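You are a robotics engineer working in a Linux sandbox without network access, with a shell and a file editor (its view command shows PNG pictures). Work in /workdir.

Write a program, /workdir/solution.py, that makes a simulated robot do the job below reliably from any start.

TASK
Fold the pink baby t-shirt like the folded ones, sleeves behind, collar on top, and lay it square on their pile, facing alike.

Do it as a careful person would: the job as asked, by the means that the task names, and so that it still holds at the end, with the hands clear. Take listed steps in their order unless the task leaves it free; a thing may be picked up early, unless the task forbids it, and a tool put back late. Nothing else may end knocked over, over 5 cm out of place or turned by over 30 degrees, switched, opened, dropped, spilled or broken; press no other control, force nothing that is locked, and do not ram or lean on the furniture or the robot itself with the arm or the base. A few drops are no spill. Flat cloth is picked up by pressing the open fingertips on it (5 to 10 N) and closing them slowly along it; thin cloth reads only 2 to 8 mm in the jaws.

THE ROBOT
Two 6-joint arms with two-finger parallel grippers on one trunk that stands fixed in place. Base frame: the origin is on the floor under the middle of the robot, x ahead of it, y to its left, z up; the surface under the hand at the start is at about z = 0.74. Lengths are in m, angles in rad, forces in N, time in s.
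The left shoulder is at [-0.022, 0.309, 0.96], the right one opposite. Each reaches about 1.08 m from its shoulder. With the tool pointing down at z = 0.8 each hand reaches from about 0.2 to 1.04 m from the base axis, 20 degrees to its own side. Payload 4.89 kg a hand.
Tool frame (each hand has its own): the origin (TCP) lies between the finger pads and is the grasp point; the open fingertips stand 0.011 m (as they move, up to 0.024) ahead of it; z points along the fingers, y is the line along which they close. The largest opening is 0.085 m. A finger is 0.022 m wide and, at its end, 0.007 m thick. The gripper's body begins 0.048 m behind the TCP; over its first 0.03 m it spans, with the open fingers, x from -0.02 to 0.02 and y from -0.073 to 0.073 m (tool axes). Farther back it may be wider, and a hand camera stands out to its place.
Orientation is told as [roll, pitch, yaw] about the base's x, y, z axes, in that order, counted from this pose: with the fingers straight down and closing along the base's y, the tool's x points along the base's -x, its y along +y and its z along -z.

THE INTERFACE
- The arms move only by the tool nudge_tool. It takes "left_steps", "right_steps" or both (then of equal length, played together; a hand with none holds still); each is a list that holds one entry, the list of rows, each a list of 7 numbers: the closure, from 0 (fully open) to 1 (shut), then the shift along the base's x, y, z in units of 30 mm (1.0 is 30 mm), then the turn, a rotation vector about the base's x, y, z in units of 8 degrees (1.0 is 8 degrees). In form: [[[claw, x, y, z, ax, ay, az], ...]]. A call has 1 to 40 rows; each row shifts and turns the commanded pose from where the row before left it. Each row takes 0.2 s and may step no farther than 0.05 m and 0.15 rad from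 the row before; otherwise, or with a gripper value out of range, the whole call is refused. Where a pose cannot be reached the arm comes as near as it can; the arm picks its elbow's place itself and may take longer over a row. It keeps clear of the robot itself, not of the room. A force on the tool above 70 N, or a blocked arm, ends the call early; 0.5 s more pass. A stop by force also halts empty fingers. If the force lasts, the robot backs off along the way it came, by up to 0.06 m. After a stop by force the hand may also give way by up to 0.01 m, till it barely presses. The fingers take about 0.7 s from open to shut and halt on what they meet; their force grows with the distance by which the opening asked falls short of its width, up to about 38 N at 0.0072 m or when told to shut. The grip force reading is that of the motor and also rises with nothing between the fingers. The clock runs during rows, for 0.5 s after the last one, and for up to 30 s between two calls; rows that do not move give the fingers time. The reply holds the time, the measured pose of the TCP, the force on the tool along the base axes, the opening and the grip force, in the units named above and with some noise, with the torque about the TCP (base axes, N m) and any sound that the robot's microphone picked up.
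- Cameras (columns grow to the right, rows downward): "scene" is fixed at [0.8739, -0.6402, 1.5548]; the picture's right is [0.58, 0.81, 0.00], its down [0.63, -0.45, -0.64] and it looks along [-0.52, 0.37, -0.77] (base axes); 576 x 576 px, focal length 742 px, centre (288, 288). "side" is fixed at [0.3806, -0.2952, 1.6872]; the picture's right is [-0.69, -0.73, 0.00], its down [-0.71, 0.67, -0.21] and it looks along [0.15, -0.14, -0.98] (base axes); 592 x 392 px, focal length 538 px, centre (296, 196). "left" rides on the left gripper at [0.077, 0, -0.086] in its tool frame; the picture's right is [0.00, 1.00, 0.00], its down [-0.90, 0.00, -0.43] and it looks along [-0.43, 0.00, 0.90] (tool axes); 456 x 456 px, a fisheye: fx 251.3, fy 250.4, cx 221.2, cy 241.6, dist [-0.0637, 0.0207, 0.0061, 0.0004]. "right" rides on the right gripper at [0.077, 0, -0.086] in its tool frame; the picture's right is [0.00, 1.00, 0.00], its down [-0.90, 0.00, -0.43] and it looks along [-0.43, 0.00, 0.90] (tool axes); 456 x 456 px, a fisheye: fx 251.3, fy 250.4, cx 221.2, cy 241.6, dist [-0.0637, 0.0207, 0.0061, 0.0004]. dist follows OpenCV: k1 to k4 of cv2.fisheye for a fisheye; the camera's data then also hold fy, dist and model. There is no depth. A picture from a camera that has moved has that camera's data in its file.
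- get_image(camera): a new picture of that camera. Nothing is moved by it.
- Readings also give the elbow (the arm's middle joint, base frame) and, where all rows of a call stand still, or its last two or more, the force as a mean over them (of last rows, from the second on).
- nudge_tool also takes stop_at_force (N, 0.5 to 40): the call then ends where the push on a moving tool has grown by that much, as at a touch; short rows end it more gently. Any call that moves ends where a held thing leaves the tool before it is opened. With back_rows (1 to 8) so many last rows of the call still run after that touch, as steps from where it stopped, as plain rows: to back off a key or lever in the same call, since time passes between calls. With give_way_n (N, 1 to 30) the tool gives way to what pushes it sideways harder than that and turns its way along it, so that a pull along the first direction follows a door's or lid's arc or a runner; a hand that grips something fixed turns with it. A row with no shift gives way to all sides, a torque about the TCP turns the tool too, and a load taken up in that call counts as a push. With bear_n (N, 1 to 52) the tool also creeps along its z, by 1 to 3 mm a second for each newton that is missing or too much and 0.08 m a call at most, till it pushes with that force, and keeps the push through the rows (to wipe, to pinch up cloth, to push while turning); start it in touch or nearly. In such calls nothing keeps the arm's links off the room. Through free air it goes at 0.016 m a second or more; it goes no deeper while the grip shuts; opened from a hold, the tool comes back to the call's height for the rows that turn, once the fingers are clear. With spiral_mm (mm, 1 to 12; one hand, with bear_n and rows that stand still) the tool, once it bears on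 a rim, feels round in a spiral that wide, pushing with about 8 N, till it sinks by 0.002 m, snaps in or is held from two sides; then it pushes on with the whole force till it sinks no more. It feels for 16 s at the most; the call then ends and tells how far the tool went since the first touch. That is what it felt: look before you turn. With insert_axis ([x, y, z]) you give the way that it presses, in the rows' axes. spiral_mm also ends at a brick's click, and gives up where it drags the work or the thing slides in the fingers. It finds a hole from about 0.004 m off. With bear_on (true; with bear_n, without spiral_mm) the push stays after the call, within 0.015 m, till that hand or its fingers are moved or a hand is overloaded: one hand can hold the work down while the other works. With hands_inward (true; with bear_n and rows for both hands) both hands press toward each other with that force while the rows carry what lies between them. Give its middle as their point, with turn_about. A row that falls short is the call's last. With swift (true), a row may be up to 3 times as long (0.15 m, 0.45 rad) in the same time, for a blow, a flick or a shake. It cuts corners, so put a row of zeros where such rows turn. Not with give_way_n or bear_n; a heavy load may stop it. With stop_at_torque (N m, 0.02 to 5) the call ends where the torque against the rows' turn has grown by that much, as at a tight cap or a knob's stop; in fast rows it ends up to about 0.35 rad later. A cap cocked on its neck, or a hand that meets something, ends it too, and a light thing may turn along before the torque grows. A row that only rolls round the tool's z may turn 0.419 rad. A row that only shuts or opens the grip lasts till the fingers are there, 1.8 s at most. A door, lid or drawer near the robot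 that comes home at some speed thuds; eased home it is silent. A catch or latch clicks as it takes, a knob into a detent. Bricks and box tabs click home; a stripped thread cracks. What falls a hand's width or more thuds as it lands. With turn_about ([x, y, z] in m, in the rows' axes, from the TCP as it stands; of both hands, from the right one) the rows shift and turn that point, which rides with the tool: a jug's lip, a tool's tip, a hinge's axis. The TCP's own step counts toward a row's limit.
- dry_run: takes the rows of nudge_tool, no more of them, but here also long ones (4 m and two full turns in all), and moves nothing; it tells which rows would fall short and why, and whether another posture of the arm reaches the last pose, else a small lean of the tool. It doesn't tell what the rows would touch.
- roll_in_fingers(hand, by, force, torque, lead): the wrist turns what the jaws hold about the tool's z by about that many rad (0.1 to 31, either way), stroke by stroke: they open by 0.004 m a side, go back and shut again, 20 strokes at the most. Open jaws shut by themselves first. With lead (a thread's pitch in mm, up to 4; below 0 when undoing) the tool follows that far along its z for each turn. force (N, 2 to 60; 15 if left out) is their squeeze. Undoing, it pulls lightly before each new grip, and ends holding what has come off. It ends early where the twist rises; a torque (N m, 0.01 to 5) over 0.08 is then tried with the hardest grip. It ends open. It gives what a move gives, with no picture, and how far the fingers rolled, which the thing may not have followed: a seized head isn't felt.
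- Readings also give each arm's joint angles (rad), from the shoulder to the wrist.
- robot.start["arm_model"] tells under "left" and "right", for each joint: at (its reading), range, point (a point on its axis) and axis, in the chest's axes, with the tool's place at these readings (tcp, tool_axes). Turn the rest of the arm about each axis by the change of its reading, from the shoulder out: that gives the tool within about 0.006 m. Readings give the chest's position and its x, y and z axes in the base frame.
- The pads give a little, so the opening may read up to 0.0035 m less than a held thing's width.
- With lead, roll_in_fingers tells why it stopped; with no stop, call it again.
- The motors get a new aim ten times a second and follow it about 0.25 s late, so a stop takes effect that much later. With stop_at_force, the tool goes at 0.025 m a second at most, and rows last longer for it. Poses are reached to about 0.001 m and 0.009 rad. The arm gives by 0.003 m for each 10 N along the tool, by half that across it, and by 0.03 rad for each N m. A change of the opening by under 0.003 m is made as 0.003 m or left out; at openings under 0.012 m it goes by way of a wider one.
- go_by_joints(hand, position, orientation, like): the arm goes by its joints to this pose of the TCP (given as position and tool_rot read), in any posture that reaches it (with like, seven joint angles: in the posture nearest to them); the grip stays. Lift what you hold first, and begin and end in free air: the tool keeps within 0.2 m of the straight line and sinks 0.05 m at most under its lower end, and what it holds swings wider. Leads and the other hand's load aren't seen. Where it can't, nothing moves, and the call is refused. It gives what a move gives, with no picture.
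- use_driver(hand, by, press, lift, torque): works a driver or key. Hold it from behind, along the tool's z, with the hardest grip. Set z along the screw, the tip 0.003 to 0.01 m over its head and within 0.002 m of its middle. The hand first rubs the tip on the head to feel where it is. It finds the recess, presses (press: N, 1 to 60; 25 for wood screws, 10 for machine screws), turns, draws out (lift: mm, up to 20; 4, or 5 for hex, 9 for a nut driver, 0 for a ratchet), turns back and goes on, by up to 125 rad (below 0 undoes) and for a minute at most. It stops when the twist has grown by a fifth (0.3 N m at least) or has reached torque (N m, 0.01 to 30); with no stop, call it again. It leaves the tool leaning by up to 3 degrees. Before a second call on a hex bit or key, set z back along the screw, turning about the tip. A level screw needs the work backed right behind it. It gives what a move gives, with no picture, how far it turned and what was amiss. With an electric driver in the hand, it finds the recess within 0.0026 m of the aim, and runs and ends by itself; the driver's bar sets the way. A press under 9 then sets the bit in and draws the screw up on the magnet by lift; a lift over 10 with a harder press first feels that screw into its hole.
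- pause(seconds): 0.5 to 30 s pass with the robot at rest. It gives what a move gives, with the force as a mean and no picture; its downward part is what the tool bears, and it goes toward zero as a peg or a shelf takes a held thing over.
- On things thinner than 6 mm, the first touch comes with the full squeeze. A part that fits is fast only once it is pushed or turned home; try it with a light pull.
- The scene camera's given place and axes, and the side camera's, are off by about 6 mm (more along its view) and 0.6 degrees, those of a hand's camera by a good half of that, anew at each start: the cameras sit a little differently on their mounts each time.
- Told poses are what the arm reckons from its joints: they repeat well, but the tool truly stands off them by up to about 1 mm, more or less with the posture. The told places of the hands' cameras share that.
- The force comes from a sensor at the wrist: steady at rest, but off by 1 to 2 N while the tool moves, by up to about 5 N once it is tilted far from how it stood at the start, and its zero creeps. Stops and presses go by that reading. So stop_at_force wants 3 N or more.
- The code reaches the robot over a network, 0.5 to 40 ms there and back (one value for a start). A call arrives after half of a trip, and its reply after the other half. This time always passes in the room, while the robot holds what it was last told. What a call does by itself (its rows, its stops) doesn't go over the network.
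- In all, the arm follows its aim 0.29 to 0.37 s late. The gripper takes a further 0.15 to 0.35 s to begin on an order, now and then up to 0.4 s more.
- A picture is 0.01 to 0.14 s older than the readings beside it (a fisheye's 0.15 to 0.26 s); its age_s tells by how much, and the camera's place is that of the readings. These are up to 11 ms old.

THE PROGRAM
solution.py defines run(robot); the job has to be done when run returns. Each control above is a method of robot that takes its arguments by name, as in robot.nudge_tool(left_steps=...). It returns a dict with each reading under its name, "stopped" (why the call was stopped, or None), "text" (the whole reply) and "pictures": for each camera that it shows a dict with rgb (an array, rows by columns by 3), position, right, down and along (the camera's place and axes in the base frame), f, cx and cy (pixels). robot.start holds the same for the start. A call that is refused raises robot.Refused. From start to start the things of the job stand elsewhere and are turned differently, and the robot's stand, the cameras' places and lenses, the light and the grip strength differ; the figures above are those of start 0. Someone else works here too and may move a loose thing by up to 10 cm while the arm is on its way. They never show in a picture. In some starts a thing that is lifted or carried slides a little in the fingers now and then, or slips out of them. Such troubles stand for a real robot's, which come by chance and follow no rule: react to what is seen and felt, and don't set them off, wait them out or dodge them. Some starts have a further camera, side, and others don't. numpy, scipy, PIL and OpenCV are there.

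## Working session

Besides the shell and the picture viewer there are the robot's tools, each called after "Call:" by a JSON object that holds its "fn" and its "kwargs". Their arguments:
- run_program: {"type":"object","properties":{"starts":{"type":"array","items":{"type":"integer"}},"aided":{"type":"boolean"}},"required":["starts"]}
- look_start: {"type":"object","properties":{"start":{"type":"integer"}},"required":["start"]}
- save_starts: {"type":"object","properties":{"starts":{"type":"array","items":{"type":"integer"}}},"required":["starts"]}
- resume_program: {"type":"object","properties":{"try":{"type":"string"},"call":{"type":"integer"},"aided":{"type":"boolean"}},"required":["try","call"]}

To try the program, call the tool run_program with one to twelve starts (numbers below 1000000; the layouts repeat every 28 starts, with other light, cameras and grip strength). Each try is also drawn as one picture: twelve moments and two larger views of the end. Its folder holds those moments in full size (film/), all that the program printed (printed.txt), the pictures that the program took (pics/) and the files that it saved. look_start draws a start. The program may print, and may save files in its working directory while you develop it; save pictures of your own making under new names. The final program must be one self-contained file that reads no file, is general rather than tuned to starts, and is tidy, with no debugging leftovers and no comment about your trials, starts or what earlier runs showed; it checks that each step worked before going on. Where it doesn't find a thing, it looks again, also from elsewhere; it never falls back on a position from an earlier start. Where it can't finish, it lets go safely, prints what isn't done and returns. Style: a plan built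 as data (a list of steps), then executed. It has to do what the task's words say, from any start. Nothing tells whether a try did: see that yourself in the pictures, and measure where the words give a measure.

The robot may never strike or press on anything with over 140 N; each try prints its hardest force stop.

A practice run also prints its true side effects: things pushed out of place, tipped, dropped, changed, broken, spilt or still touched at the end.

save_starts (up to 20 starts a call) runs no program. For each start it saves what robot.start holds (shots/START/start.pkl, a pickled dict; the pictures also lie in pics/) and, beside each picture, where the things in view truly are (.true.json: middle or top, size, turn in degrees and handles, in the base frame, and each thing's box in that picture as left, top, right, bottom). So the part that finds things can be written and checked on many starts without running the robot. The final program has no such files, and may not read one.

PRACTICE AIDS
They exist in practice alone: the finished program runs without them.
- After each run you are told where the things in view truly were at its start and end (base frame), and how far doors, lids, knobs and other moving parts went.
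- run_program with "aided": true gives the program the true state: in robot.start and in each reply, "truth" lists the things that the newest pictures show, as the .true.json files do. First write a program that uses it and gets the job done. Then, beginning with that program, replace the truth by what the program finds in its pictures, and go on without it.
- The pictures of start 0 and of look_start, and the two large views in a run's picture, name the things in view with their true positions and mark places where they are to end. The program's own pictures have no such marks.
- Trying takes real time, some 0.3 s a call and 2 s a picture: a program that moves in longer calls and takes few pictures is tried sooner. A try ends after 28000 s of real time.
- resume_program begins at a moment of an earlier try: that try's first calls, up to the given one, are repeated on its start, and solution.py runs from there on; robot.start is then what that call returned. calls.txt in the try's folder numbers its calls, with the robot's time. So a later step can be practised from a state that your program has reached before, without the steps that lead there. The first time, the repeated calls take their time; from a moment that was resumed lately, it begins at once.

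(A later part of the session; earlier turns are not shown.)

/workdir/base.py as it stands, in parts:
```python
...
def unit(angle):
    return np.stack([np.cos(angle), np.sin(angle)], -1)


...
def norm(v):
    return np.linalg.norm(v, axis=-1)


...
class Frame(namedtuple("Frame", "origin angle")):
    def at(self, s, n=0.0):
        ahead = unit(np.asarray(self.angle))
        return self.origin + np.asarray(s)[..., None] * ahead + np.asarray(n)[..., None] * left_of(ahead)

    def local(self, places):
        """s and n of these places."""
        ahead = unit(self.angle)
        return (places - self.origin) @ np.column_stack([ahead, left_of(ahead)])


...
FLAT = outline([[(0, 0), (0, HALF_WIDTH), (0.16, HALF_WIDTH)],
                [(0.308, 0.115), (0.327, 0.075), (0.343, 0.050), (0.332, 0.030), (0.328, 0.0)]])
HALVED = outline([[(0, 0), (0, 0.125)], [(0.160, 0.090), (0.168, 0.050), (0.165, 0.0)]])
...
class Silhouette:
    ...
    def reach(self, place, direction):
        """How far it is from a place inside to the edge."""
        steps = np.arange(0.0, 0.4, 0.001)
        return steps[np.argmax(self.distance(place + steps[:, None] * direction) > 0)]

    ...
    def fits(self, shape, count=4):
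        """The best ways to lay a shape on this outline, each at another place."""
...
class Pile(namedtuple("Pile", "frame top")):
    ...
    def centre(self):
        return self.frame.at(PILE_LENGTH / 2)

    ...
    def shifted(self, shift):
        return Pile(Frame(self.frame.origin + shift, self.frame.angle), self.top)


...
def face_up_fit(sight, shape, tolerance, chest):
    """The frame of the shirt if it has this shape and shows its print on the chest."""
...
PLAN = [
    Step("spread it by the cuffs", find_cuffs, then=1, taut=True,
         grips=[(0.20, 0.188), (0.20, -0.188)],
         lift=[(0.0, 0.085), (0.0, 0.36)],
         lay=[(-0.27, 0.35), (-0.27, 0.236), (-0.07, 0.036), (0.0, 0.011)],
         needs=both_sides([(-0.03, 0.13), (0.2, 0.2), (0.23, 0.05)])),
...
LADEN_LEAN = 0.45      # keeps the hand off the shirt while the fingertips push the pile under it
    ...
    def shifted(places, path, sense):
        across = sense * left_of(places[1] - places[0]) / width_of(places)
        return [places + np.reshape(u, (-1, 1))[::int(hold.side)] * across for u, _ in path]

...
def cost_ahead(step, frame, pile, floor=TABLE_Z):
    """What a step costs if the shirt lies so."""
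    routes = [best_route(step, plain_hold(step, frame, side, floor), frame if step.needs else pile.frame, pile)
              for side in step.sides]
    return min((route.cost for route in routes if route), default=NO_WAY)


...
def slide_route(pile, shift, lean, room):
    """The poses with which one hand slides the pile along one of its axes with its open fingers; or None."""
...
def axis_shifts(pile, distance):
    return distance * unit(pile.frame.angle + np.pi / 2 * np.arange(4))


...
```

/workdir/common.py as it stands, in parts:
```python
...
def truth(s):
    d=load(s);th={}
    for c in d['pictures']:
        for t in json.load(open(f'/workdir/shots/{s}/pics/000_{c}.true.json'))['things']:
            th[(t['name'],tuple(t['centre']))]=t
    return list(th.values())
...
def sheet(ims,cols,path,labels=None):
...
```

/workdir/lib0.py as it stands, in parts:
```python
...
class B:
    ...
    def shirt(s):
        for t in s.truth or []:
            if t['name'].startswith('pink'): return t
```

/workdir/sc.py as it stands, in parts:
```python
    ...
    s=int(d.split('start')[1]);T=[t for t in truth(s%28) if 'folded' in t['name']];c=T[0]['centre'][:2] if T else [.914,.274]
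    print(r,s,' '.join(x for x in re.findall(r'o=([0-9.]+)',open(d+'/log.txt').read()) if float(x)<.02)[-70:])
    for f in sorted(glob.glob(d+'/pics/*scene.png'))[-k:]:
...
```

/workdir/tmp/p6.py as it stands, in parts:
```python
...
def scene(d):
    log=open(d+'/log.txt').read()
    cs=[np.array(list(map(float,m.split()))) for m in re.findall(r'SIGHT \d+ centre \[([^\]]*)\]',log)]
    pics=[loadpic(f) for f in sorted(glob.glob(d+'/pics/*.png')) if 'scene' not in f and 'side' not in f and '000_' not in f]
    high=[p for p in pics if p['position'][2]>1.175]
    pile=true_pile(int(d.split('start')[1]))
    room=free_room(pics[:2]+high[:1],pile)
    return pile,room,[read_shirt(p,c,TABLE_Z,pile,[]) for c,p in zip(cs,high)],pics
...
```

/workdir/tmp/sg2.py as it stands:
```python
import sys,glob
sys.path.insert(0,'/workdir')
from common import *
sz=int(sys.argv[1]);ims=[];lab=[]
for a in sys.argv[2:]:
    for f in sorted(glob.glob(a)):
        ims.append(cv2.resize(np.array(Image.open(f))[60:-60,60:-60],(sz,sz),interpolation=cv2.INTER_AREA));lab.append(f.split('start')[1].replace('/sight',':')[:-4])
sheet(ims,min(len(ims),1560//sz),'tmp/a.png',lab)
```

View /workdir/tmp/a.png

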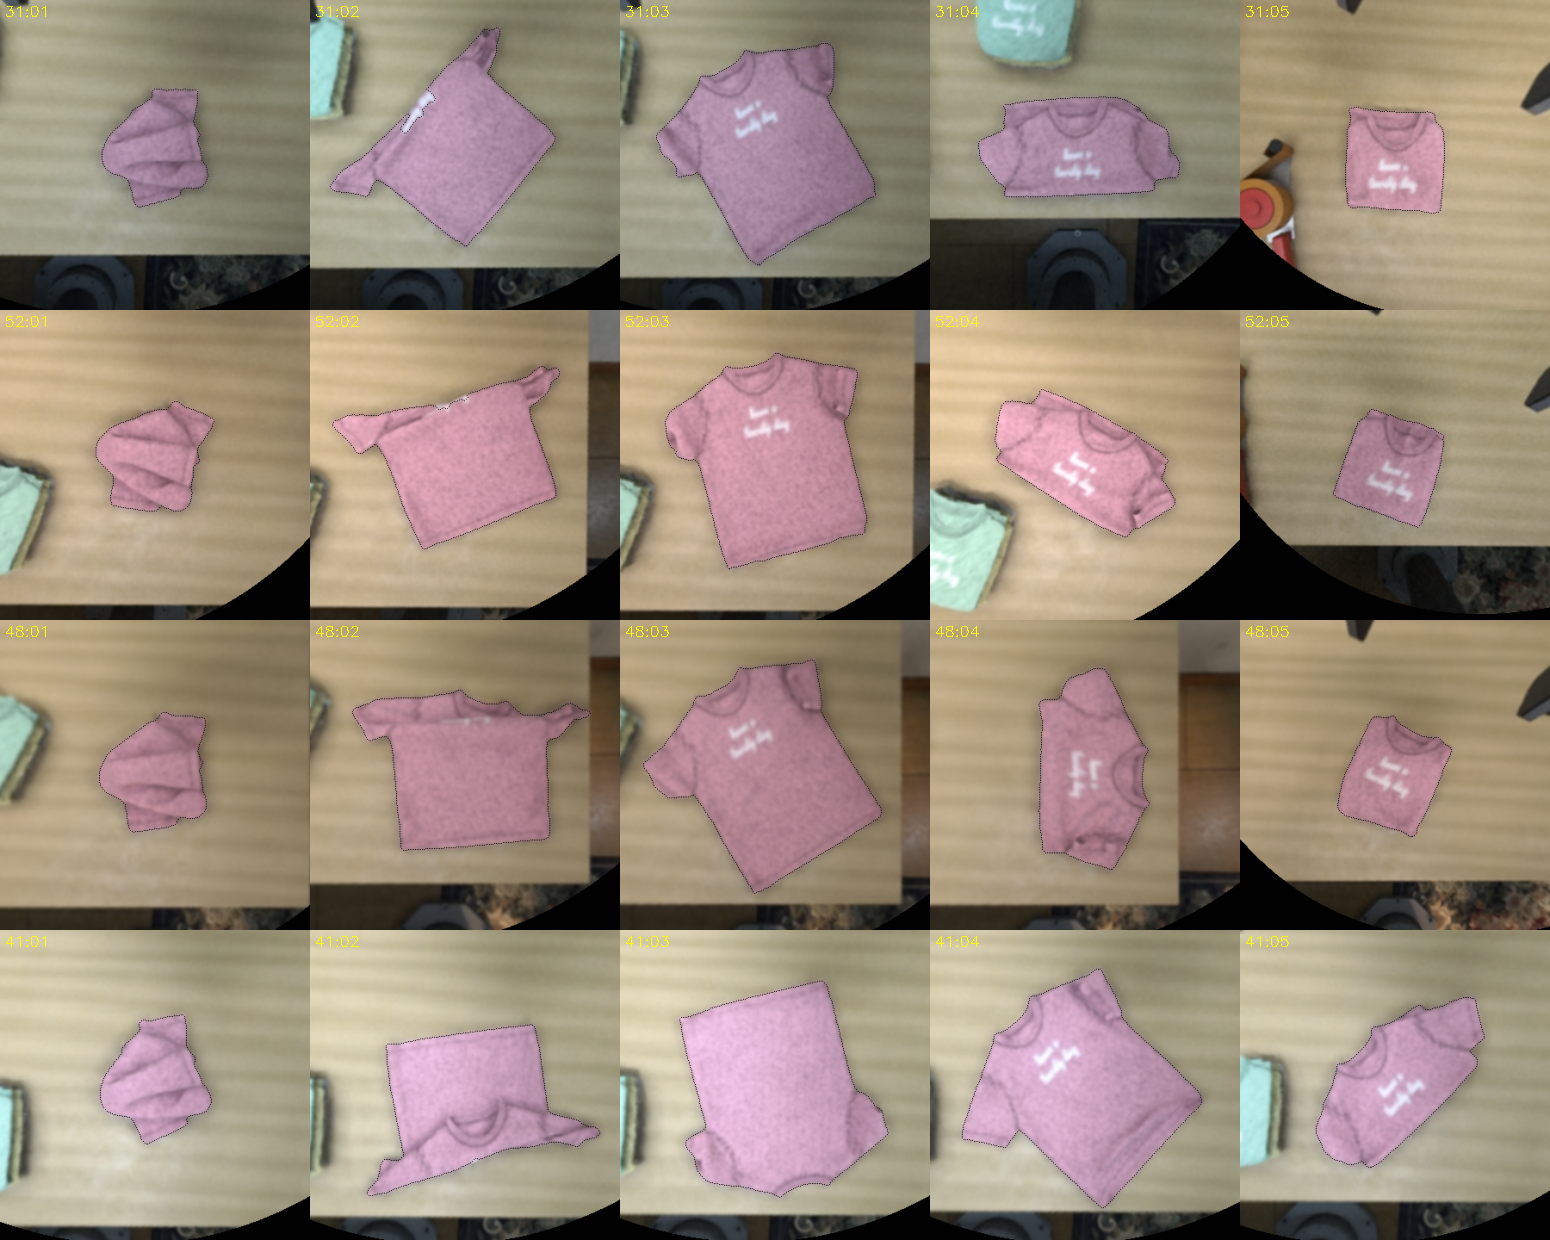

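```bash
cd /workdir; ls runs/038_start31 runs/038_start31/pics; cat tmp/p6.py; cat tmp/env.py; sed -n 1,200p runs/038_start31/log.txt | cut -c1-260 | sed -n 28,52p
```

```text
runs/038_start31:
calls.txt
film
film.png
log.txt
pics
printed.txt
sight01.png
sight02.png
sight03.png
sight04.png
sight05.png
solution.py

runs/038_start31/pics:
000_left.json
000_left.png
000_right.json
000_right.png
000_scene.json
000_scene.png
000_side.json
000_side.png
002_left.json
002_left.png
004_left.json
004_left.png
013_right.json
013_right.png
016_left.json
016_left.png
017_right.json
017_right.png
030_right.json
030_right.png
033_left.json
033_left.png
034_right.json
034_right.png
045_right.json
045_right.png
048_left.json
048_left.png
049_right.json
049_right.png
059_right.json
059_right.png
062_left.json
062_left.png
065_left.json
065_left.png
066_right.json
066_right.png
077_left.json
077_left.png
079_scene.json
079_scene.png
from env import *
import re
base.debug_sight=lambda *a:None
def scene(d):
    log=open(d+'/log.txt').read()
    cs=[np.array(list(map(float,m.split()))) for m in re.findall(r'SIGHT \d+ centre \[([^\]]*)\]',log)]
    pics=[loadpic(f) for f in sorted(glob.glob(d+'/pics/*.png')) if 'scene' not in f and 'side' not in f and '000_' not in f]
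    high=[p for p in pics if p['position'][2]>1.175]
    pile=true_pile(int(d.split('start')[1]))
    room=free_room(pics[:2]+high[:1],pile)
    return pile,room,[read_shirt(p,c,TABLE_Z,pile,[]) for c,p in zip(cs,high)],pics
if __name__=='__main__':
  for d in sorted(glob.glob('../runs/'+sys.argv[1])):
    pile,room,S,pics=scene(d)
    t=time.time();berth=find_berth(pile,room);print('==',d[8:],'berth shift',berth.centre-pile.centre,'%.1fs'%(time.time()-t))
    for k,s in enumerate(S[:3]):
        t=time.time()
        step=[st for st in PLAN[::-1]+REMEDIES if st.find(st,s)][0]
        if step is not PLAN[k]: print('  OTHER STEP',k,step.name)
        r=choose_route(step,step.find(step,s),room,pile,berth)
        if r is None: print('  NO ROUTE',step.name)
        if time.time()-t>5: print('  slow %.0f'%(time.time()-t))
    if len(S)>3: print('  side holds',len(find_side(PLAN[3],S[3])))
    s=read_shirt(pics[-1],pile.centre,pile.top,pile,[])
    if s and pile.distance(s.shirt.centre)==0: print('  ',faults_of(s))
import sys,glob,time,pickle,os
sys.path.insert(0,'/workdir');sys.path.insert(0,'/workdir/tmp')
from common import *
import base
from base import *
base.log=print
np.set_printoptions(linewidth=200,suppress=True,precision=3)
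def why(step,hold,target,pile,extra=0,orders=((0,1),(1,0))):
    places, heights, outward = track(step, hold, target, TABLE_Z if step.needs else pile.top)
    keep=base.is_clear;base.is_clear=lambda *a:True
    for a,b in orders:
        line = places[:, a] - places[:, b]
        if (line[:, 1] < -0.6 * norm(line)).any(): continue
        R={h:list(hand_routes(h,places[:,k],heights,outward[:,k],step.splays[0]+extra,pile)) for h,k in (('left',a),('right',b))}
        for h in HANDS:
            for r in R[h]:
                st=posture(h,r.poses);c,rad=arm_balls(h,r.poses);g=np.full(c.shape[:-1],TABLE_Z);g[off_pile(pile,c[...,:2])<rad+.01]=pile.top
                print(h,'spare',(st.spare*1000).astype(int),'roll %.1f %.1f'%(st.roll.min(),st.roll.max()),'gnd',((c[...,2]-rad-g).min(-1)*1000).astype(int),'lean',np.degrees(norm(r.poses[:,4:])).astype(int))
        for l in R['left']:
            for r in R['right']: print('gap',(arm_gap(l.poses,r.poses)*1000).astype(int))
    base.is_clear=keep
def true_pile(s):
    T=[t for t in truth(s%28) if 'folded' in t['name']]
    t=max(T,key=lambda t:t['centre'][2]) if T else (dict(centre=[.914,.274,.79],yaw=-135) if s%28==7 else dict(centre=[.838,.004,.79],yaw=-95))
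    a=np.radians(t['yaw']+90);return Pile(Frame(np.array(t['centre'][:2])-.087*unit(a),a),0.8)
def true_heap(s):
    return np.array([t for t in truth(s%28) if 'pink' in t['name']][0]['centre'][:2])
   call 3 rows t=62.7 wall=399 | l [0.489, -0.249, 0.745, -0.695, 0.0, -0.003] F=[0.3, 0.2, 0.9] o=0.0356 | r [0.656, -0.389, 0.746, -0.695, -0.0, 0.003] F=[-0.2, -0.1, 0.2] o=0.036 
   call 10 rows t=67.7 wall=448 | l [0.491, -0.249, 0.742, -0.693, 0.007, -0.006] F=[1.1, 0.3, 7.4] o=0.0036 | r [0.657, -0.389, 0.742, -0.695, 0.008, 0.002] F=[-0.4, 1.9, 8.8] o=0.0032 
   call 22 rows t=72.7 wall=492 | l [0.769, -0.099, 1.107, -1.043, 0.264, -0.183] F=[0.8, 0.6, 0.1] o=0.0036 | r [0.878, -0.288, 1.107, -1.04, 0.154, 0.025] F=[-0.4, 0.1, -0.2] o=0.0032 
   call 25 rows t=78.3 wall=541 | l [0.475, -0.27, 0.751, -1.052, -0.003, -0.01] F=[0.9, 0.4, -0.1] o=0.0036 | r [0.585, -0.458, 0.75, -1.047, -0.0, 0.004] F=[0.1, -0.2, -0.2] o=0.0032 
   call 1 rows t=79.9 wall=558 | l [0.475, -0.27, 0.751, -1.052, -0.003, -0.01] F=[0.5, 0.4, 0.3] o=0.0296 | r [0.585, -0.457, 0.75, -1.051, 0.0, 0.004] F=[0.1, -0.3, 0.0] o=0.03 
   call 2 rows t=80.9 wall=570 | l [0.475, -0.269, 0.82, -1.052, -0.003, -0.01] F=[0.6, -0.2, -0.3] o=0.0296 | r [0.585, -0.457, 0.819, -1.051, 0.0, 0.004] F=[0.3, -0.6, -1.0] o=0.03 
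   call 18 rows t=85.1 wall=575 | l [0.421, 0.42, 1.051, 0.002, -0.004, 0.003] F=[0.1, 0.0, -0.1] o=0.0853 | r [0.694, -0.286, 1.08, 0.212, 0.0, 0.0] F=[-0.1, -0.3, -0.5] o=0.0848 
SIGHT 3 centre [ 0.659 -0.287] area 0.0878 white 0.00200 hem 6.1 (0.518 -0.368 30) flat 10.5 (0.514 -0.370 30)
ROUTE fold the lower half behind: cost 1.10 pinch [[0.611, -0.194], [0.715, -0.376]] end [[0.474, 0.044], [0.474, -0.166]] lean pinch [0. 0.] max [0. 0.] end [0. 0.] gap 0.064
   call 16 rows t=92.0 wall=585 | l [0.611, -0.193, 0.809, -1.049, -0.001, 0.002] F=[0.5, 0.3, 0.2] o=0.036 | r [0.715, -0.376, 0.811, 2.088, -0.001, 0.003] F=[-0.1, -0.3, -0.1] o=0.0364 
   hover left 0.039
   hover right 0.026
   call 3 rows t=93.2 wall=591 | l [0.612, -0.194, 0.746, -1.047, 0.0, 0.0] F=[0.1, 0.1, 0.0] o=0.036 | r [0.715, -0.376, 0.745, 2.087, 0.002, -0.003] F=[0.0, 0.0, 0.0] o=0.0364 
   call 10 rows t=101.8 wall=734 | l [0.612, -0.194, 0.742, -1.058, 0.004, -0.003] F=[0.6, 0.0, 6.8] o=0.008 | r [0.716, -0.376, 0.743, 2.087, 0.003, -0.006] F=[0.6, -1.1, 6.3] o=0.0048 
   call 18 rows t=106.0 wall=851 | l [0.643, 0.044, 0.966, -1.564, -0.002, -0.004] F=[0.5, -0.2, 0.0] o=0.0032 | r [0.643, -0.166, 0.967, 1.574, -0.0, 0.003] F=[0.9, 0.2, -0.6] o=0.0032 
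   call 14 rows t=109.4 wall=938 | l [0.474, 0.044, 0.749, -1.573, 0.007, 0.003] F=[0.8, 0.6, 2.1] o=0.0032 | r [0.474, -0.167, 0.749, 1.574, 0.002, 0.003] F=[0.5, -0.2, 2.1] o=0.0032 
   call 1 rows t=110.6 wall=951 | l [0.474, 0.044, 0.748, -1.573, -0.002, 0.008] F=[0.6, 0.0, 0.4] o=0.0304 | r [0.474, -0.167, 0.749, 1.574, 0.002, 0.003] F=[-0.3, -0.4, 0.0] o=0.03 
   call 2 rows t=111.5 wall=957 | l [0.474, 0.044, 0.818, -1.573, 0.0, 0.008] F=[0.4, 0.3, -0.4] o=0.0304 | r [0.474, -0.167, 0.819, 1.574, 0.002, 0.005] F=[0.3, 0.0, -0.7] o=0.03 
   call 14 rows t=115.0 wall=962 | l [0.42, 0.419, 1.05, -0.0, 0.004, -0.001] F=[0.7, 0.1, 0.0] o=0.0853 | r [0.579, -0.034, 1.08, 0.637, -0.007, 0.001] F=[0.2, -0.4, 0.0] o=0.0853 
SIGHT 4 centre [ 0.551 -0.05 ] area 0.0490 white 0.00190 hem 24.7 (0.639 -0.047 -179) half 4.1 (0.472 -0.058 2)
   call 13 rows t=118.5 wall=967 | l [0.775, 0.03, 1.05, -0.496, 0.002, -0.001] F=[0.5, -0.1, 0.3] o=0.0853 | r [0.42, -0.419, 1.05, 0.004, 0.0, -0.003] F=[-0.3, -0.4, -0.2] o=0.0853 
PILE [0.7674 0.0319] -3.8 0.800300095999872 0.0033854650785797276
ROUTE fold the sleeves behind, onto the pile: cost 0.99 pinch [[0.491, 0.023], [0.612, 0.028]] end [[0.711, 0.096], [0.831, 0.088]] lean pinch [29.  0.] max [29. 28.] end [29.  6.] gap 0.021
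   call 33 rows t=125.9 wall=975 | l [0.491, 0.024, 0.81, 0.033, 0.498, 0.021] F=[1.4, 0.6, 0.1] o=0.0352 | r [0.613, 0.028, 0.811, 3.178, -0.004, -0.0] F=[-0.4, -0.4, -0.3] o=0.0364 
   hover left 0.031
```

```bash
cd /workdir/tmp; cat > p7.py <<'E'
from p6 import *
for d in sorted(glob.glob('../runs/03[468]_start*')):
    if d.endswith('51'): continue
    log=open(d+'/log.txt').read()
    pile,room,S,pics=scene(d)
    routes=re.findall(r'ROUTE ([a-z ,]*):.*?pinch (\[\[.*?\]\]) end (\[\[.*?\]\])',log)
    k=[i for i,r in enumerate(routes) if 'lower half' in r[0]]
    if not k or len(S)<k[0]+2: continue
    k=k[0]
    a,b=S[k],S[k+1]
    pin,end=np.array(eval(routes[k][1])),np.array(eval(routes[k][2]))
    F=a.shirt.fits(FLAT)[0].frame; H=face_up_fit(b,HALVED,.02,.063) or b.shirt.fits(HALVED)[0].frame
    pa=F.local(a.print_place);pb=H.local(b.print_place)
    ends=lambda sh,fr,s0:[ (round(1000*(s0-sh.reach(fr.at(s0,n),-unit(fr.angle)))),round(1000*(s0+sh.reach(fr.at(s0,n),unit(fr.angle))))) for n in (-.1,0,.1)]
    seg=log[log.index('ROUTE fold the lower half'):].split('\n')
    o=[re.findall(r'o=([0-9.]+)',l) for l in seg if l.startswith('   call')]
    o=[x for x in o if float(x[0])<.02][:3]
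    print(d[8:],'flat',ends(a.shirt,F,.15),'print %.0f'%(1000*pa[0]),'pin',(1000*F.local(pin)[:,0]).round(),'| half print %.0f'%(1000*pb[0]),'end',(1000*H.local(end)[:,0]).round(),ends(b.shirt,H,.06),'fold-pin %.0f'%(1000*(pa[0]-pb[0]-F.local(pin)[:,0].mean())),o[0],o[-1])
E
python p7.py
```

```text
038_start29 flat [(1, 317), (-2, 331), (4, 307)] print 231 pin [172. 172.] | half print 65 end [11. 17.] [(2, 152), (-5, 170), (1, 152)] fold-pin -7 ['0.0036', '0.0036'] ['0.0032', '0.0032']
038_start31 flat [(4, 307), (5, 326), (3, 304)] print 225 pin [172. 172.] | half print 49 end [ 5. -2.] [(-1, 151), (-2, 170), (-1, 165)] fold-pin 3 ['0.008', '0.0048'] ['0.0032', '0.0032']
038_start33 flat [(-1, 317), (-1, 332), (-2, 310)] print 231 pin [172. 172.] | half print 66 end [13. 18.] [(0, 152), (-4, 167), (1, 160)] fold-pin -7 ['0.004', '0.0077'] ['0.0035', '0.0033']
038_start35 flat [(6, 306), (5, 323), (5, 303)] print 231 pin [173. 170.] | half print 61 end [10.  8.] [(-1, 155), (-3, 167), (2, 154)] fold-pin -2 ['0.0032', '0.0056'] ['0.0029', '0.0036']
038_start36 flat [(4, 314), (1, 329), (0, 307)] print 231 pin [171. 173.] | half print 65 end [15. 15.] [(2, 151), (-5, 168), (1, 153)] fold-pin -6 ['0.0075', '0.0067'] ['0.0041', '0.0032']
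038_start37 flat [(6, 314), (-1, 331), (1, 308)] print 230 pin [172. 172.] | half print 64 end [16. 16.] [(1, 152), (-4, 165), (2, 164)] fold-pin -6 ['0.0036', '0.0036'] ['0.0036', '0.0036']
038_start41 flat [(-2, 321), (-2, 333), (-4, 316)] print 236 pin [172. 172.] | half print 63 end [12. 14.] [(1, 156), (-3, 166), (1, 151)] fold-pin 0 ['0.0081', '0.0075'] ['0.0036', '0.0031']
038_start48 flat [(-2, 325), (-3, 337), (-5, 316)] print 234 pin [172. 172.] | half print 69 end [6. 6.] [(-2, 154), (-5, 175), (-1, 157)] fold-pin -7 ['0.0032', '0.0032'] ['0.0032', '0.0032']
038_start49 flat [(3, 314), (-1, 331), (0, 313)] print 228 pin [172. 172.] | half print 56 end [11. 11.] [(1, 156), (-6, 169), (2, 157)] fold-pin 0 ['0.0035', '0.0032'] ['0.0035', '0.0032']
038_start50 flat [(2, 320), (-3, 334), (-1, 312)] print 231 pin [173. 172.] | half print 61 end [13. 15.] [(0, 158), (-2, 166), (1, 162)] fold-pin -2 ['0.0036', '0.004'] ['0.0033', '0.0036']
038_start52 flat [(1, 317), (-3, 333), (-2, 313)] print 229 pin [172. 172.] | half print 56 end [ 8. 11.] [(1, 164), (-3, 167), (2, 160)] fold-pin 1 ['0.0037', '0.0037'] ['0.0037', '0.0037']
```

```bash
cd /workdir; grep -E "ROUTE|SIGHT|PILE|PACKET|SLIP|TROUBLE|TEXT" runs/038_start51/log.txt | cut -c1-170 | grep -v PILE; python tmp/sg2.py 220 'runs/038_start51/sight*'
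```

```text
SIGHT 1 centre [0.754 0.058] area 0.0264 white 0.00000
ROUTE spread it by the cuffs: cost 0.20 pinch [[0.69, 0.123], [0.804, -0.032]] end [[0.78, 0.169], [0.78, -0.207]] lean pinch [0. 0.] max [0. 9.] end [0. 0.] gap 0.068
SIGHT 2 centre [ 0.691 -0.019] area 0.0671 white 0.00005 hem 3.0 (0.566 -0.040 8)
ROUTE lay it flat by the hem: cost 0.18 pinch [[0.565, 0.074], [0.594, -0.15]] end [[0.564, 0.101], [0.564, -0.125]] lean pinch [0. 0.] max [24. 19.] end [0. 0.] gap 0.08
SIGHT 3 centre [ 0.715 -0.011] area 0.0858 white 0.00118 hem 2.7 (0.555 -0.011 -1) flat 11.9 (0.550 -0.010 -1)
ROUTE fold the lower half behind: cost 100.05 pinch [[0.725, 0.09], [0.72, -0.12]] end [[0.574, 0.084], [0.574, -0.126]] lean pinch [0. 0.] max [0. 0.] end [0. 0.] gap 0.
SIGHT 4 centre [ 0.646 -0.017] area 0.0458 white 0.00130 hem 19.5 (0.730 -0.015 -177) half 4.4 (0.567 -0.032 0)
ROUTE shake it out by two corners: cost 4.52 pinch [[0.651, 0.134], [0.7, -0.13]] end [[0.664, 0.255], [0.567, -0.108]] lean pinch [0. 0.] max [33. 14.] end [0. 0.] gap 0
   TEXT ["stopped in row 16 (left hand): the force on the tool changed by as much as was asked; the commanded pose now lies on the row's line, as far along as the tool go
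SIGHT 5 centre [0.656 0.02 ] area 0.0445 white 0.00000 hem 17.2 (0.729 0.094 -155) half 26.6 (0.581 0.032 -13)
SIGHT 6 centre [0.655 0.019] area 0.0444 white 0.00000 hem 17.4 (0.729 0.094 -155) half 25.5 (0.581 0.035 -13)
ROUTE shake it out by two corners: cost 4.29 pinch [[0.66, 0.201], [0.766, -0.013]] end [[0.664, 0.255], [0.567, -0.108]] lean pinch [0. 0.] max [33. 14.] end [0. 0.] gap
   TEXT ["stopped in row 8 (right hand): the force on the tool changed by as much as was asked; the commanded pose now lies on the row's line, as far along as the tool go
SIGHT 7 centre [ 0.723 -0.011] area 0.0768 white 0.00089 hem 14.3 (0.591 0.014 -15) flat 27.5 (0.636 -0.156 58)
ROUTE shake it out by two corners: cost 4.16 pinch [[0.806, 0.109], [0.735, -0.182]] end [[0.577, 0.161], [0.577, -0.215]] lean pinch [0. 0.] max [19. 19.] end [0. 0.] ga
   TEXT ["stopped in row 11 (left hand): the force on the tool changed by as much as was asked; the commanded pose now lies on the row's line, as far along as the tool go
SIGHT 8 centre [0.668 0.005] area 0.0669 white 0.00000 hem 16.4 (0.691 0.159 -100)
ROUTE shake it out by two corners: cost 4.21 pinch [[0.633, 0.165], [0.771, -0.118]] end [[0.577, 0.221], [0.577, -0.155]] lean pinch [0. 0.] max [19. 19.] end [0. 0.] ga
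   TEXT ["stopped in row 9 (right hand): the force on the tool changed by as much as was asked; the commanded pose now lies on the row's line, as far along as the tool go
SIGHT 9 centre [0.661 0.039] area 0.0675 white 0.00000 hem 14.9 (0.689 0.187 -106)
ROUTE shake it out by two corners: cost 4.24 pinch [[0.641, 0.196], [0.769, -0.083]] end [[0.577, 0.221], [0.577, -0.155]] lean pinch [0. 0.] max [19. 19.] end [0. 0.] ga
   TEXT ["stopped in row 8 (left hand): the force on the tool changed by as much as was asked; the commanded pose now lies on the row's line, as far along as the tool got
SIGHT 10 centre [0.653 0.023] area 0.0650 white 0.00000 hem 22.5 (0.767 0.033 -175)
SIGHT 11 centre [0.653 0.022] area 0.0650 white 0.00000 hem 21.7 (0.766 0.032 -175)
ROUTE shake it out by two corners: cost 4.29 pinch [[0.58, 0.176], [0.772, -0.081]] end [[0.577, 0.221], [0.577, -0.155]] lean pinch [0. 0.] max [19. 19.] end [0. 0.] gap
   TEXT ["stopped in row 11 (left hand): the force on the tool changed by as much as was asked; the commanded pose now lies on the row's line, as far along as the tool go
SIGHT 12 centre [0.633 0.023] area 0.0431 white 0.00000 hem 23.6 (0.693 0.082 -144) half 25.0 (0.564 0.004 -3)
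SIGHT 13 centre [0.633 0.023] area 0.0429 white 0.00000 hem 23.1 (0.693 0.082 -144) half 25.4 (0.564 0.001 -3)
ROUTE shake it out by two corners: cost 3.91 pinch [[0.575, 0.2], [0.749, -0.029]] end [[0.577, 0.221], [0.577, -0.155]] lean pinch [0. 0.] max [19. 19.] end [0. 0.] gap 
   TEXT ["stopped in row 12 (left hand): the force on the tool changed by as much as was asked; the commanded pose now lies on the row's line, as far along as the tool go
SIGHT 14 centre [ 0.63  -0.011] area 0.0488 white 0.00000 hem 25.2 (0.705 0.041 -142)
SIGHT 15 centre [ 0.636 -0.015] area 0.0498 white 0.00000 hem 24.2 (0.713 0.036 -141)
ROUTE shake it out by two corners: cost 4.02 pinch [[0.536, 0.133], [0.771, -0.066]] end [[0.577, 0.221], [0.577, -0.155]] lean pinch [0. 0.] max [19. 19.] end [0. 0.] ga
   TEXT ["stopped in row 10 (left hand): the force on the tool changed by as much as was asked; the commanded pose now lies on the row's line, as far along as the tool go
SIGHT 16 centre [0.631 0.012] area 0.0444 white 0.00000 hem 21.0 (0.690 0.069 -148) half 16.0 (0.558 -0.002 3)
SIGHT 17 centre [0.631 0.011] area 0.0439 white 0.00000 hem 20.1 (0.689 0.069 -148) half 14.9 (0.558 -0.003 2)
ROUTE shake it out by two corners: cost 4.07 pinch [[0.575, 0.174], [0.736, -0.04]] end [[0.557, 0.261], [0.557, -0.115]] lean pinch [0. 0.] max [14. 19.] end [0. 0.] gap
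   TEXT ["stopped in row 13 (left hand): the force on the tool changed by as much as was asked; the commanded pose now lies on the row's line, as far along as the tool go
SIGHT 18 centre [0.609 0.034] area 0.0405 white 0.00000 hem 20.5 (0.659 0.093 -141) half 24.1 (0.542 -0.014 6)
SIGHT 19 centre [0.61  0.033] area 0.0399 white 0.00000 hem 19.4 (0.659 0.092 -141) half 25.4 (0.543 -0.013 5)
ROUTE shake it out by two corners: cost 3.90 pinch [[0.552, 0.198], [0.72, -0.006]] end [[0.557, 0.261], [0.557, -0.115]] lean pinch [0. 0.] max [14. 19.] end [0. 0.] gap
   TEXT ["stopped in row 15 (left hand): the force on the tool changed by as much as was asked; the commanded pose now lies on the row's line, as far along as the tool go
SIGHT 20 centre [0.572 0.049] area 0.0335 white 0.00016 hem 20.5 (0.620 0.098 -154)
SIGHT 21 centre [0.57  0.048] area 0.0334 white 0.00021 hem 20.2 (0.619 0.098 -154)
ROUTE spread it by the cuffs: cost 0.21 pinch [[0.553, 0.197], [0.568, -0.103]] end [[0.78, 0.169], [0.78, -0.207]] lean pinch [0. 0.] max [0. 0.] end [0. 0.] gap 0.165
   TEXT ["stopped in row 9 (right hand): the force on the tool changed by as much as was asked; the commanded pose now lies on the row's line, as far along as the tool go
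SIGHT 22 centre [ 0.732 -0.01 ] area 0.0451 white 0.00008 hem 26.7 (0.662 0.026 -22) half 15.8 (0.805 -0.023 -179)
SIGHT 23 centre [ 0.733 -0.01 ] area 0.0449 white 0.00009 hem 27.6 (0.664 0.026 -22) half 15.6 (0.805 -0.024 -179)
ROUTE shake it out by two corners: cost 3.93 pinch [[0.787, 0.167], [0.636, -0.082]] end [[0.561, 0.136], [0.658, -0.227]] lean pinch [0. 0.] max [14. 33.] end [0. 0.] ga
   TEXT ["stopped in row 8 (right hand): the force on the tool changed by as much as was asked; the commanded pose now lies on the row's line, as far along as the tool go
SIGHT 24 centre [ 0.68  -0.003] area 0.0599 white 0.00000 hem 20.8 (0.773 0.043 -150)
SIGHT 25 centre [ 0.68  -0.002] area 0.0600 white 0.00000 hem 21.8 (0.772 0.046 -150)
ROUTE shake it out by two corners: cost 3.93 pinch [[0.754, 0.105], [0.65, -0.173]] end [[0.577, 0.161], [0.577, -0.215]] lean pinch [0. 0.] max [19. 19.] end [0. 0.] gap
   TEXT ["stopped in row 16 (right hand): the force on the tool changed by as much as was asked; the commanded pose now lies on the row's line, as far along as the tool g
SIGHT 26 centre [0.651 0.002] area 0.0459 white 0.00027 hem 15.6 (0.570 0.017 -7) half 27.1 (0.572 0.008 -7)
SIGHT 27 centre [0.646 0.008] area 0.0455 white 0.00023 hem 15.0 (0.566 0.023 -7) half 25.1 (0.736 0.015 179)
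ROUTE shake it out by two corners: cost 3.49 pinch [[0.582, 0.166], [0.74, -0.07]] end [[0.557, 0.261], [0.557, -0.115]] lean pinch [0. 0.] max [14. 19.] end [0. 0.] gap 
SIGHT 28 centre [0.65  0.076] area 0.0630 white 0.00000 hem 16.7 (0.668 -0.045 97)
ROUTE shake it out by two corners: cost 4.16 pinch [[0.744, 0.183], [0.557, -0.114]] end [[0.577, 0.221], [0.577, -0.155]] lean pinch [0. 0.] max [19. 19.] end [0. 0.] ga
SIGHT 29 centre [0.649 0.044] area 0.0524 white 0.00000 hem 19.7 (0.740 0.006 152)
SIGHT 30 centre [0.649 0.045] area 0.0520 white 0.00000 hem 19.7 (0.739 0.006 152)
ROUTE shake it out by two corners: cost 4.21 pinch [[0.572, 0.217], [0.65, -0.081]] end [[0.577, 0.221], [0.577, -0.155]] lean pinch [0. 0.] max [19. 19.] end [0. 0.] gap
   TEXT ["stopped in row 14 (right hand): the force on the tool changed by as much as was asked; the commanded pose now lies on the row's line, as far along as the tool g
SIGHT 31 centre [ 0.622 -0.008] area 0.0362 white 0.00007 hem 17.1 (0.562 -0.022 1)
SIGHT 32 centre [ 0.629 -0.014] area 0.0358 white 0.00010 hem 16.7 (0.569 -0.029 1)
ROUTE shake it out by two corners: cost 3.44 pinch [[0.582, 0.198], [0.705, -0.101]] end [[0.577, 0.221], [0.577, -0.155]] lean pinch [0. 0.] max [19. 19.] end [0. 0.] ga
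SIGHT 33 centre [0.61  0.021] area 0.0265 white 0.00000 hem 18.5 (0.571 0.003 4)
SIGHT 34 centre [0.61  0.019] area 0.0258 white 0.00000 hem 17.6 (0.572 0.003 4)
ROUTE shake it out by two corners: cost 4.03 pinch [[0.573, 0.219], [0.649, -0.108]] end [[0.577, 0.221], [0.577, -0.155]] lean pinch [0. 0.] max [19. 19.] end [0. 0.] ga
   TEXT ["stopped in row 8 (right hand): the force on the tool changed by as much as was asked; the commanded pose now lies on the row's line, as far along as the tool go
SIGHT 35 centre [ 0.588 -0.004] area 0.0261 white 0.00000 hem 20.6 (0.544 -0.033 -8)
SIGHT 36 centre [ 0.594 -0.01 ] area 0.0253 white 0.00000 hem 20.0 (0.550 -0.039 -8)
ROUTE shake it out by two corners: cost 3.84 pinch [[0.575, 0.183], [0.671, -0.032]] end [[0.664, 0.255], [0.567, -0.108]] lean pinch [0. 0.] max [33. 14.] end [0. 0.] ga
   TEXT ["stopped in row 11 (left hand): the force on the tool changed by as much as was asked; the commanded pose now lies on the row's line, as far along as the tool go
SIGHT 37 centre [0.729 0.004] area 0.0735 white 0.00000 hem 10.2 (0.599 0.036 -12)
ROUTE lay it flat by the hem: cost 0.19 pinch [[0.629, 0.161], [0.578, -0.077]] end [[0.564, 0.11], [0.564, -0.133]] lean pinch [0. 0.] max [24. 19.] end [0. 0.] gap 0.09
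SIGHT 38 centre [ 0.7   -0.026] area 0.0782 white 0.00000 hem 10.9 (0.559 -0.024 1)
ROUTE lay it flat by the hem: cost 1.05 pinch [[0.564, 0.104], [0.566, -0.136]] end [[0.79, 0.147], [0.91, -0.061]] lean pinch [0. 0.] max [0. 9.] end [0. 6.] gap 0.093
SIGHT 39 centre [ 0.775 -0.021] area 0.0821 white 0.00104 hem 15.0 (0.731 0.129 -74) flat 21.8 (0.718 0.144 -69)
```

View /workdir/tmp/a.png

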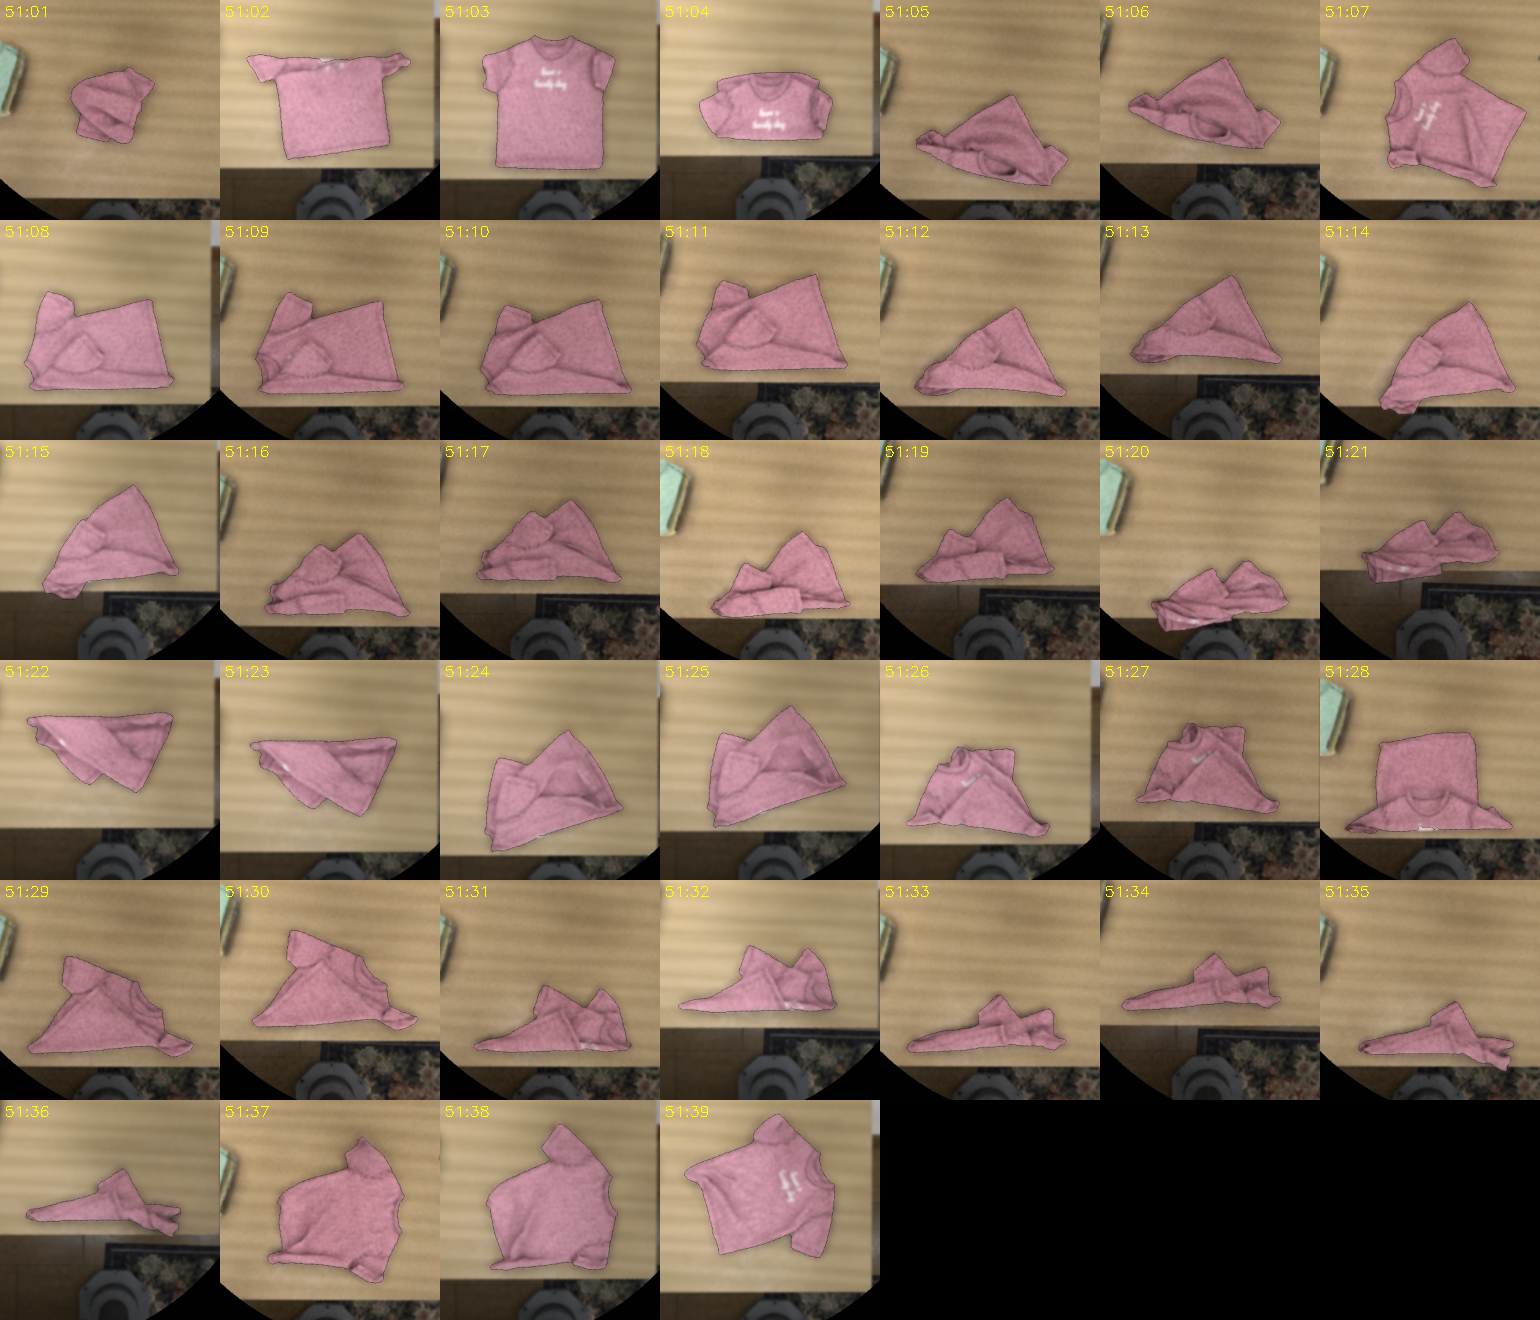

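```bash
cd /workdir; cp -r src src_v4; cd tmp; cat > p8.py <<'E'
from p6 import *
for n in (35,48,50,51):
    d=f'../runs/038_start{n}'
    pile,room,S,pics=scene(d)
    def cost(there):
        beside = there.shifted(np.array([-0.1, -0.5 * there.centre[1]]))
        return cost_ahead(PLAN[-1], beside.frame, there.shifted(np.array([0.01, 0.0])), there.top)
    print(n,pile.centre,np.degrees(pile.frame.angle),cost(pile))
    for distance in (0.06,0.08,0.10, 0.12,0.14, 0.16, 0.20,0.24):
        for shift in sorted(axis_shifts(pile, distance), key=lambda shift: norm(pile.centre + shift))[:2]:
            berth = pile.shifted(shift)
            print('   ',distance,shift,slide_route(pile, shift, 0.0, room) is not None,slide_route(berth, -shift*(1+.018/distance), LADEN_LEAN, room) is not None,'%.2f'%cost(berth))
E
python p8.py
```

```text
35 [0.914 0.274] -45.0 100.0
    0.06 [-0.042 -0.042] True True 100.00
    0.06 [-0.042  0.042] False False 100.00
    0.08 [-0.057 -0.057] True True 100.00
    0.08 [-0.057  0.057] False False 100.00
    0.1 [-0.071 -0.071] True True 100.00
    0.1 [-0.071  0.071] False False 100.00
    0.12 [-0.085 -0.085] True True 100.00
    0.12 [-0.085  0.085] False False 100.00
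    0.14 [-0.099 -0.099] True True 0.57
    0.14 [-0.099  0.099] False False 100.00
    0.16 [-0.113 -0.113] True True 0.49
    0.16 [-0.113  0.113] False False 100.00
    0.2 [-0.141 -0.141] True True 0.41
    0.2 [-0.141  0.141] False False 100.00
    0.24 [-0.17 -0.17] True True 0.36
    0.24 [-0.17  0.17] False False 100.00
48 [0.845 0.216] -21.0 100.0
    0.06 [-0.056  0.022] True True 100.00
    0.06 [-0.022 -0.056] True True 1.00
    0.08 [-0.075  0.029] True True 100.00
    0.08 [-0.029 -0.075] True True 0.87
    0.1 [-0.093  0.036] True True 1.12
    0.1 [-0.036 -0.093] True True 0.76
    0.12 [-0.112  0.043] True False 0.77
    0.12 [-0.043 -0.112] True True 0.82
    0.14 [-0.131  0.05 ] True False 0.74
    0.14 [-0.05  -0.131] True True 0.74
    0.16 [-0.149  0.057] True False 0.65
    0.16 [-0.057 -0.149] True True 0.70
    0.2 [-0.187  0.072] False False 0.53
    0.2 [-0.072 -0.187] True True 0.62
    0.24 [-0.224  0.086] False False 0.46
    0.24 [-0.086 -0.224] True True 0.58
50 [0.872 0.314] -35.0 100.0
    0.06 [-0.034 -0.049] True True 100.00
    0.06 [-0.049  0.034] True True 100.00
    0.08 [-0.046 -0.066] True True 100.00
    0.08 [-0.066  0.046] True True 100.00
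    0.1 [-0.057 -0.082] True True 100.00
    0.1 [-0.082  0.057] True True 100.00
    0.12 [-0.069 -0.098] True True 100.00
    0.12 [-0.098  0.069] True True 100.00
    0.14 [-0.08  -0.115] True True 0.68
    0.14 [-0.115  0.08 ] True True 100.00
    0.16 [-0.092 -0.131] True True 0.57
    0.16 [-0.131  0.092] True True 100.00
    0.2 [-0.115 -0.164] True True 0.45
    0.2 [-0.164  0.115] True True 100.00
    0.24 [-0.138 -0.197] True True 0.40
    0.24 [-0.197  0.138] True True 100.00
51 [0.815 0.355] -10.0 100.0
    0.06 [-0.059  0.01 ] False True 100.00
    0.06 [-0.01  -0.059] True True 100.00
    0.08 [-0.079  0.014] False False 100.00
    0.08 [-0.014 -0.079] True True 1.44
    0.1 [-0.098  0.017] False False 100.00
    0.1 [-0.017 -0.098] True True 1.16
    0.12 [-0.118  0.021] False False 100.00
    0.12 [-0.021 -0.118] True True 1.03
    0.14 [-0.138  0.024] False False 1.82
    0.14 [-0.024 -0.138] True True 100.00
    0.16 [-0.158  0.028] False False 1.57
    0.16 [-0.028 -0.158] True True 1.25
    0.2 [-0.197  0.035] False False 1.43
    0.2 [-0.035 -0.197] True True 1.02
    0.24 [-0.236  0.042] False False 0.80
    0.24 [-0.042 -0.236] True True 0.86
```

```bash
cd /workdir; python - <<'E'
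from common import *
import glob
ims=[]
for n in (51,35,48,50):
    ims.append(np.array(Image.open(f'runs/038_start{n}/pics/000_scene.png').convert('RGB').resize((390,390))))
sheet(ims,4,'tmp/a.png',[51,35,48,50])
for s in (23,7,20,22): print(s,[(t['name'],np.round(t['centre'],2).tolist()) for t in truth(s)])
E
```

```text
23 [('pink baby t-shirt', [0.76, 0.06, 0.76]), ('folded baby t-shirt', [0.82, 0.36, 0.79]), ('folded baby t-shirt', [0.82, 0.34, 0.77]), ('folded baby t-shirt', [0.82, 0.34, 0.75])]
7 [('pink baby t-shirt', [0.8, -0.02, 0.76])]
20 [('pink baby t-shirt', [0.8, -0.06, 0.76]), ('folded baby t-shirt', [0.84, 0.22, 0.79]), ('folded baby t-shirt', [0.84, 0.2, 0.77]), ('folded baby t-shirt', [0.85, 0.2, 0.75])]
22 [('pink baby t-shirt', [0.78, -0.03, 0.76]), ('folded baby t-shirt', [0.87, 0.31, 0.79])]
```

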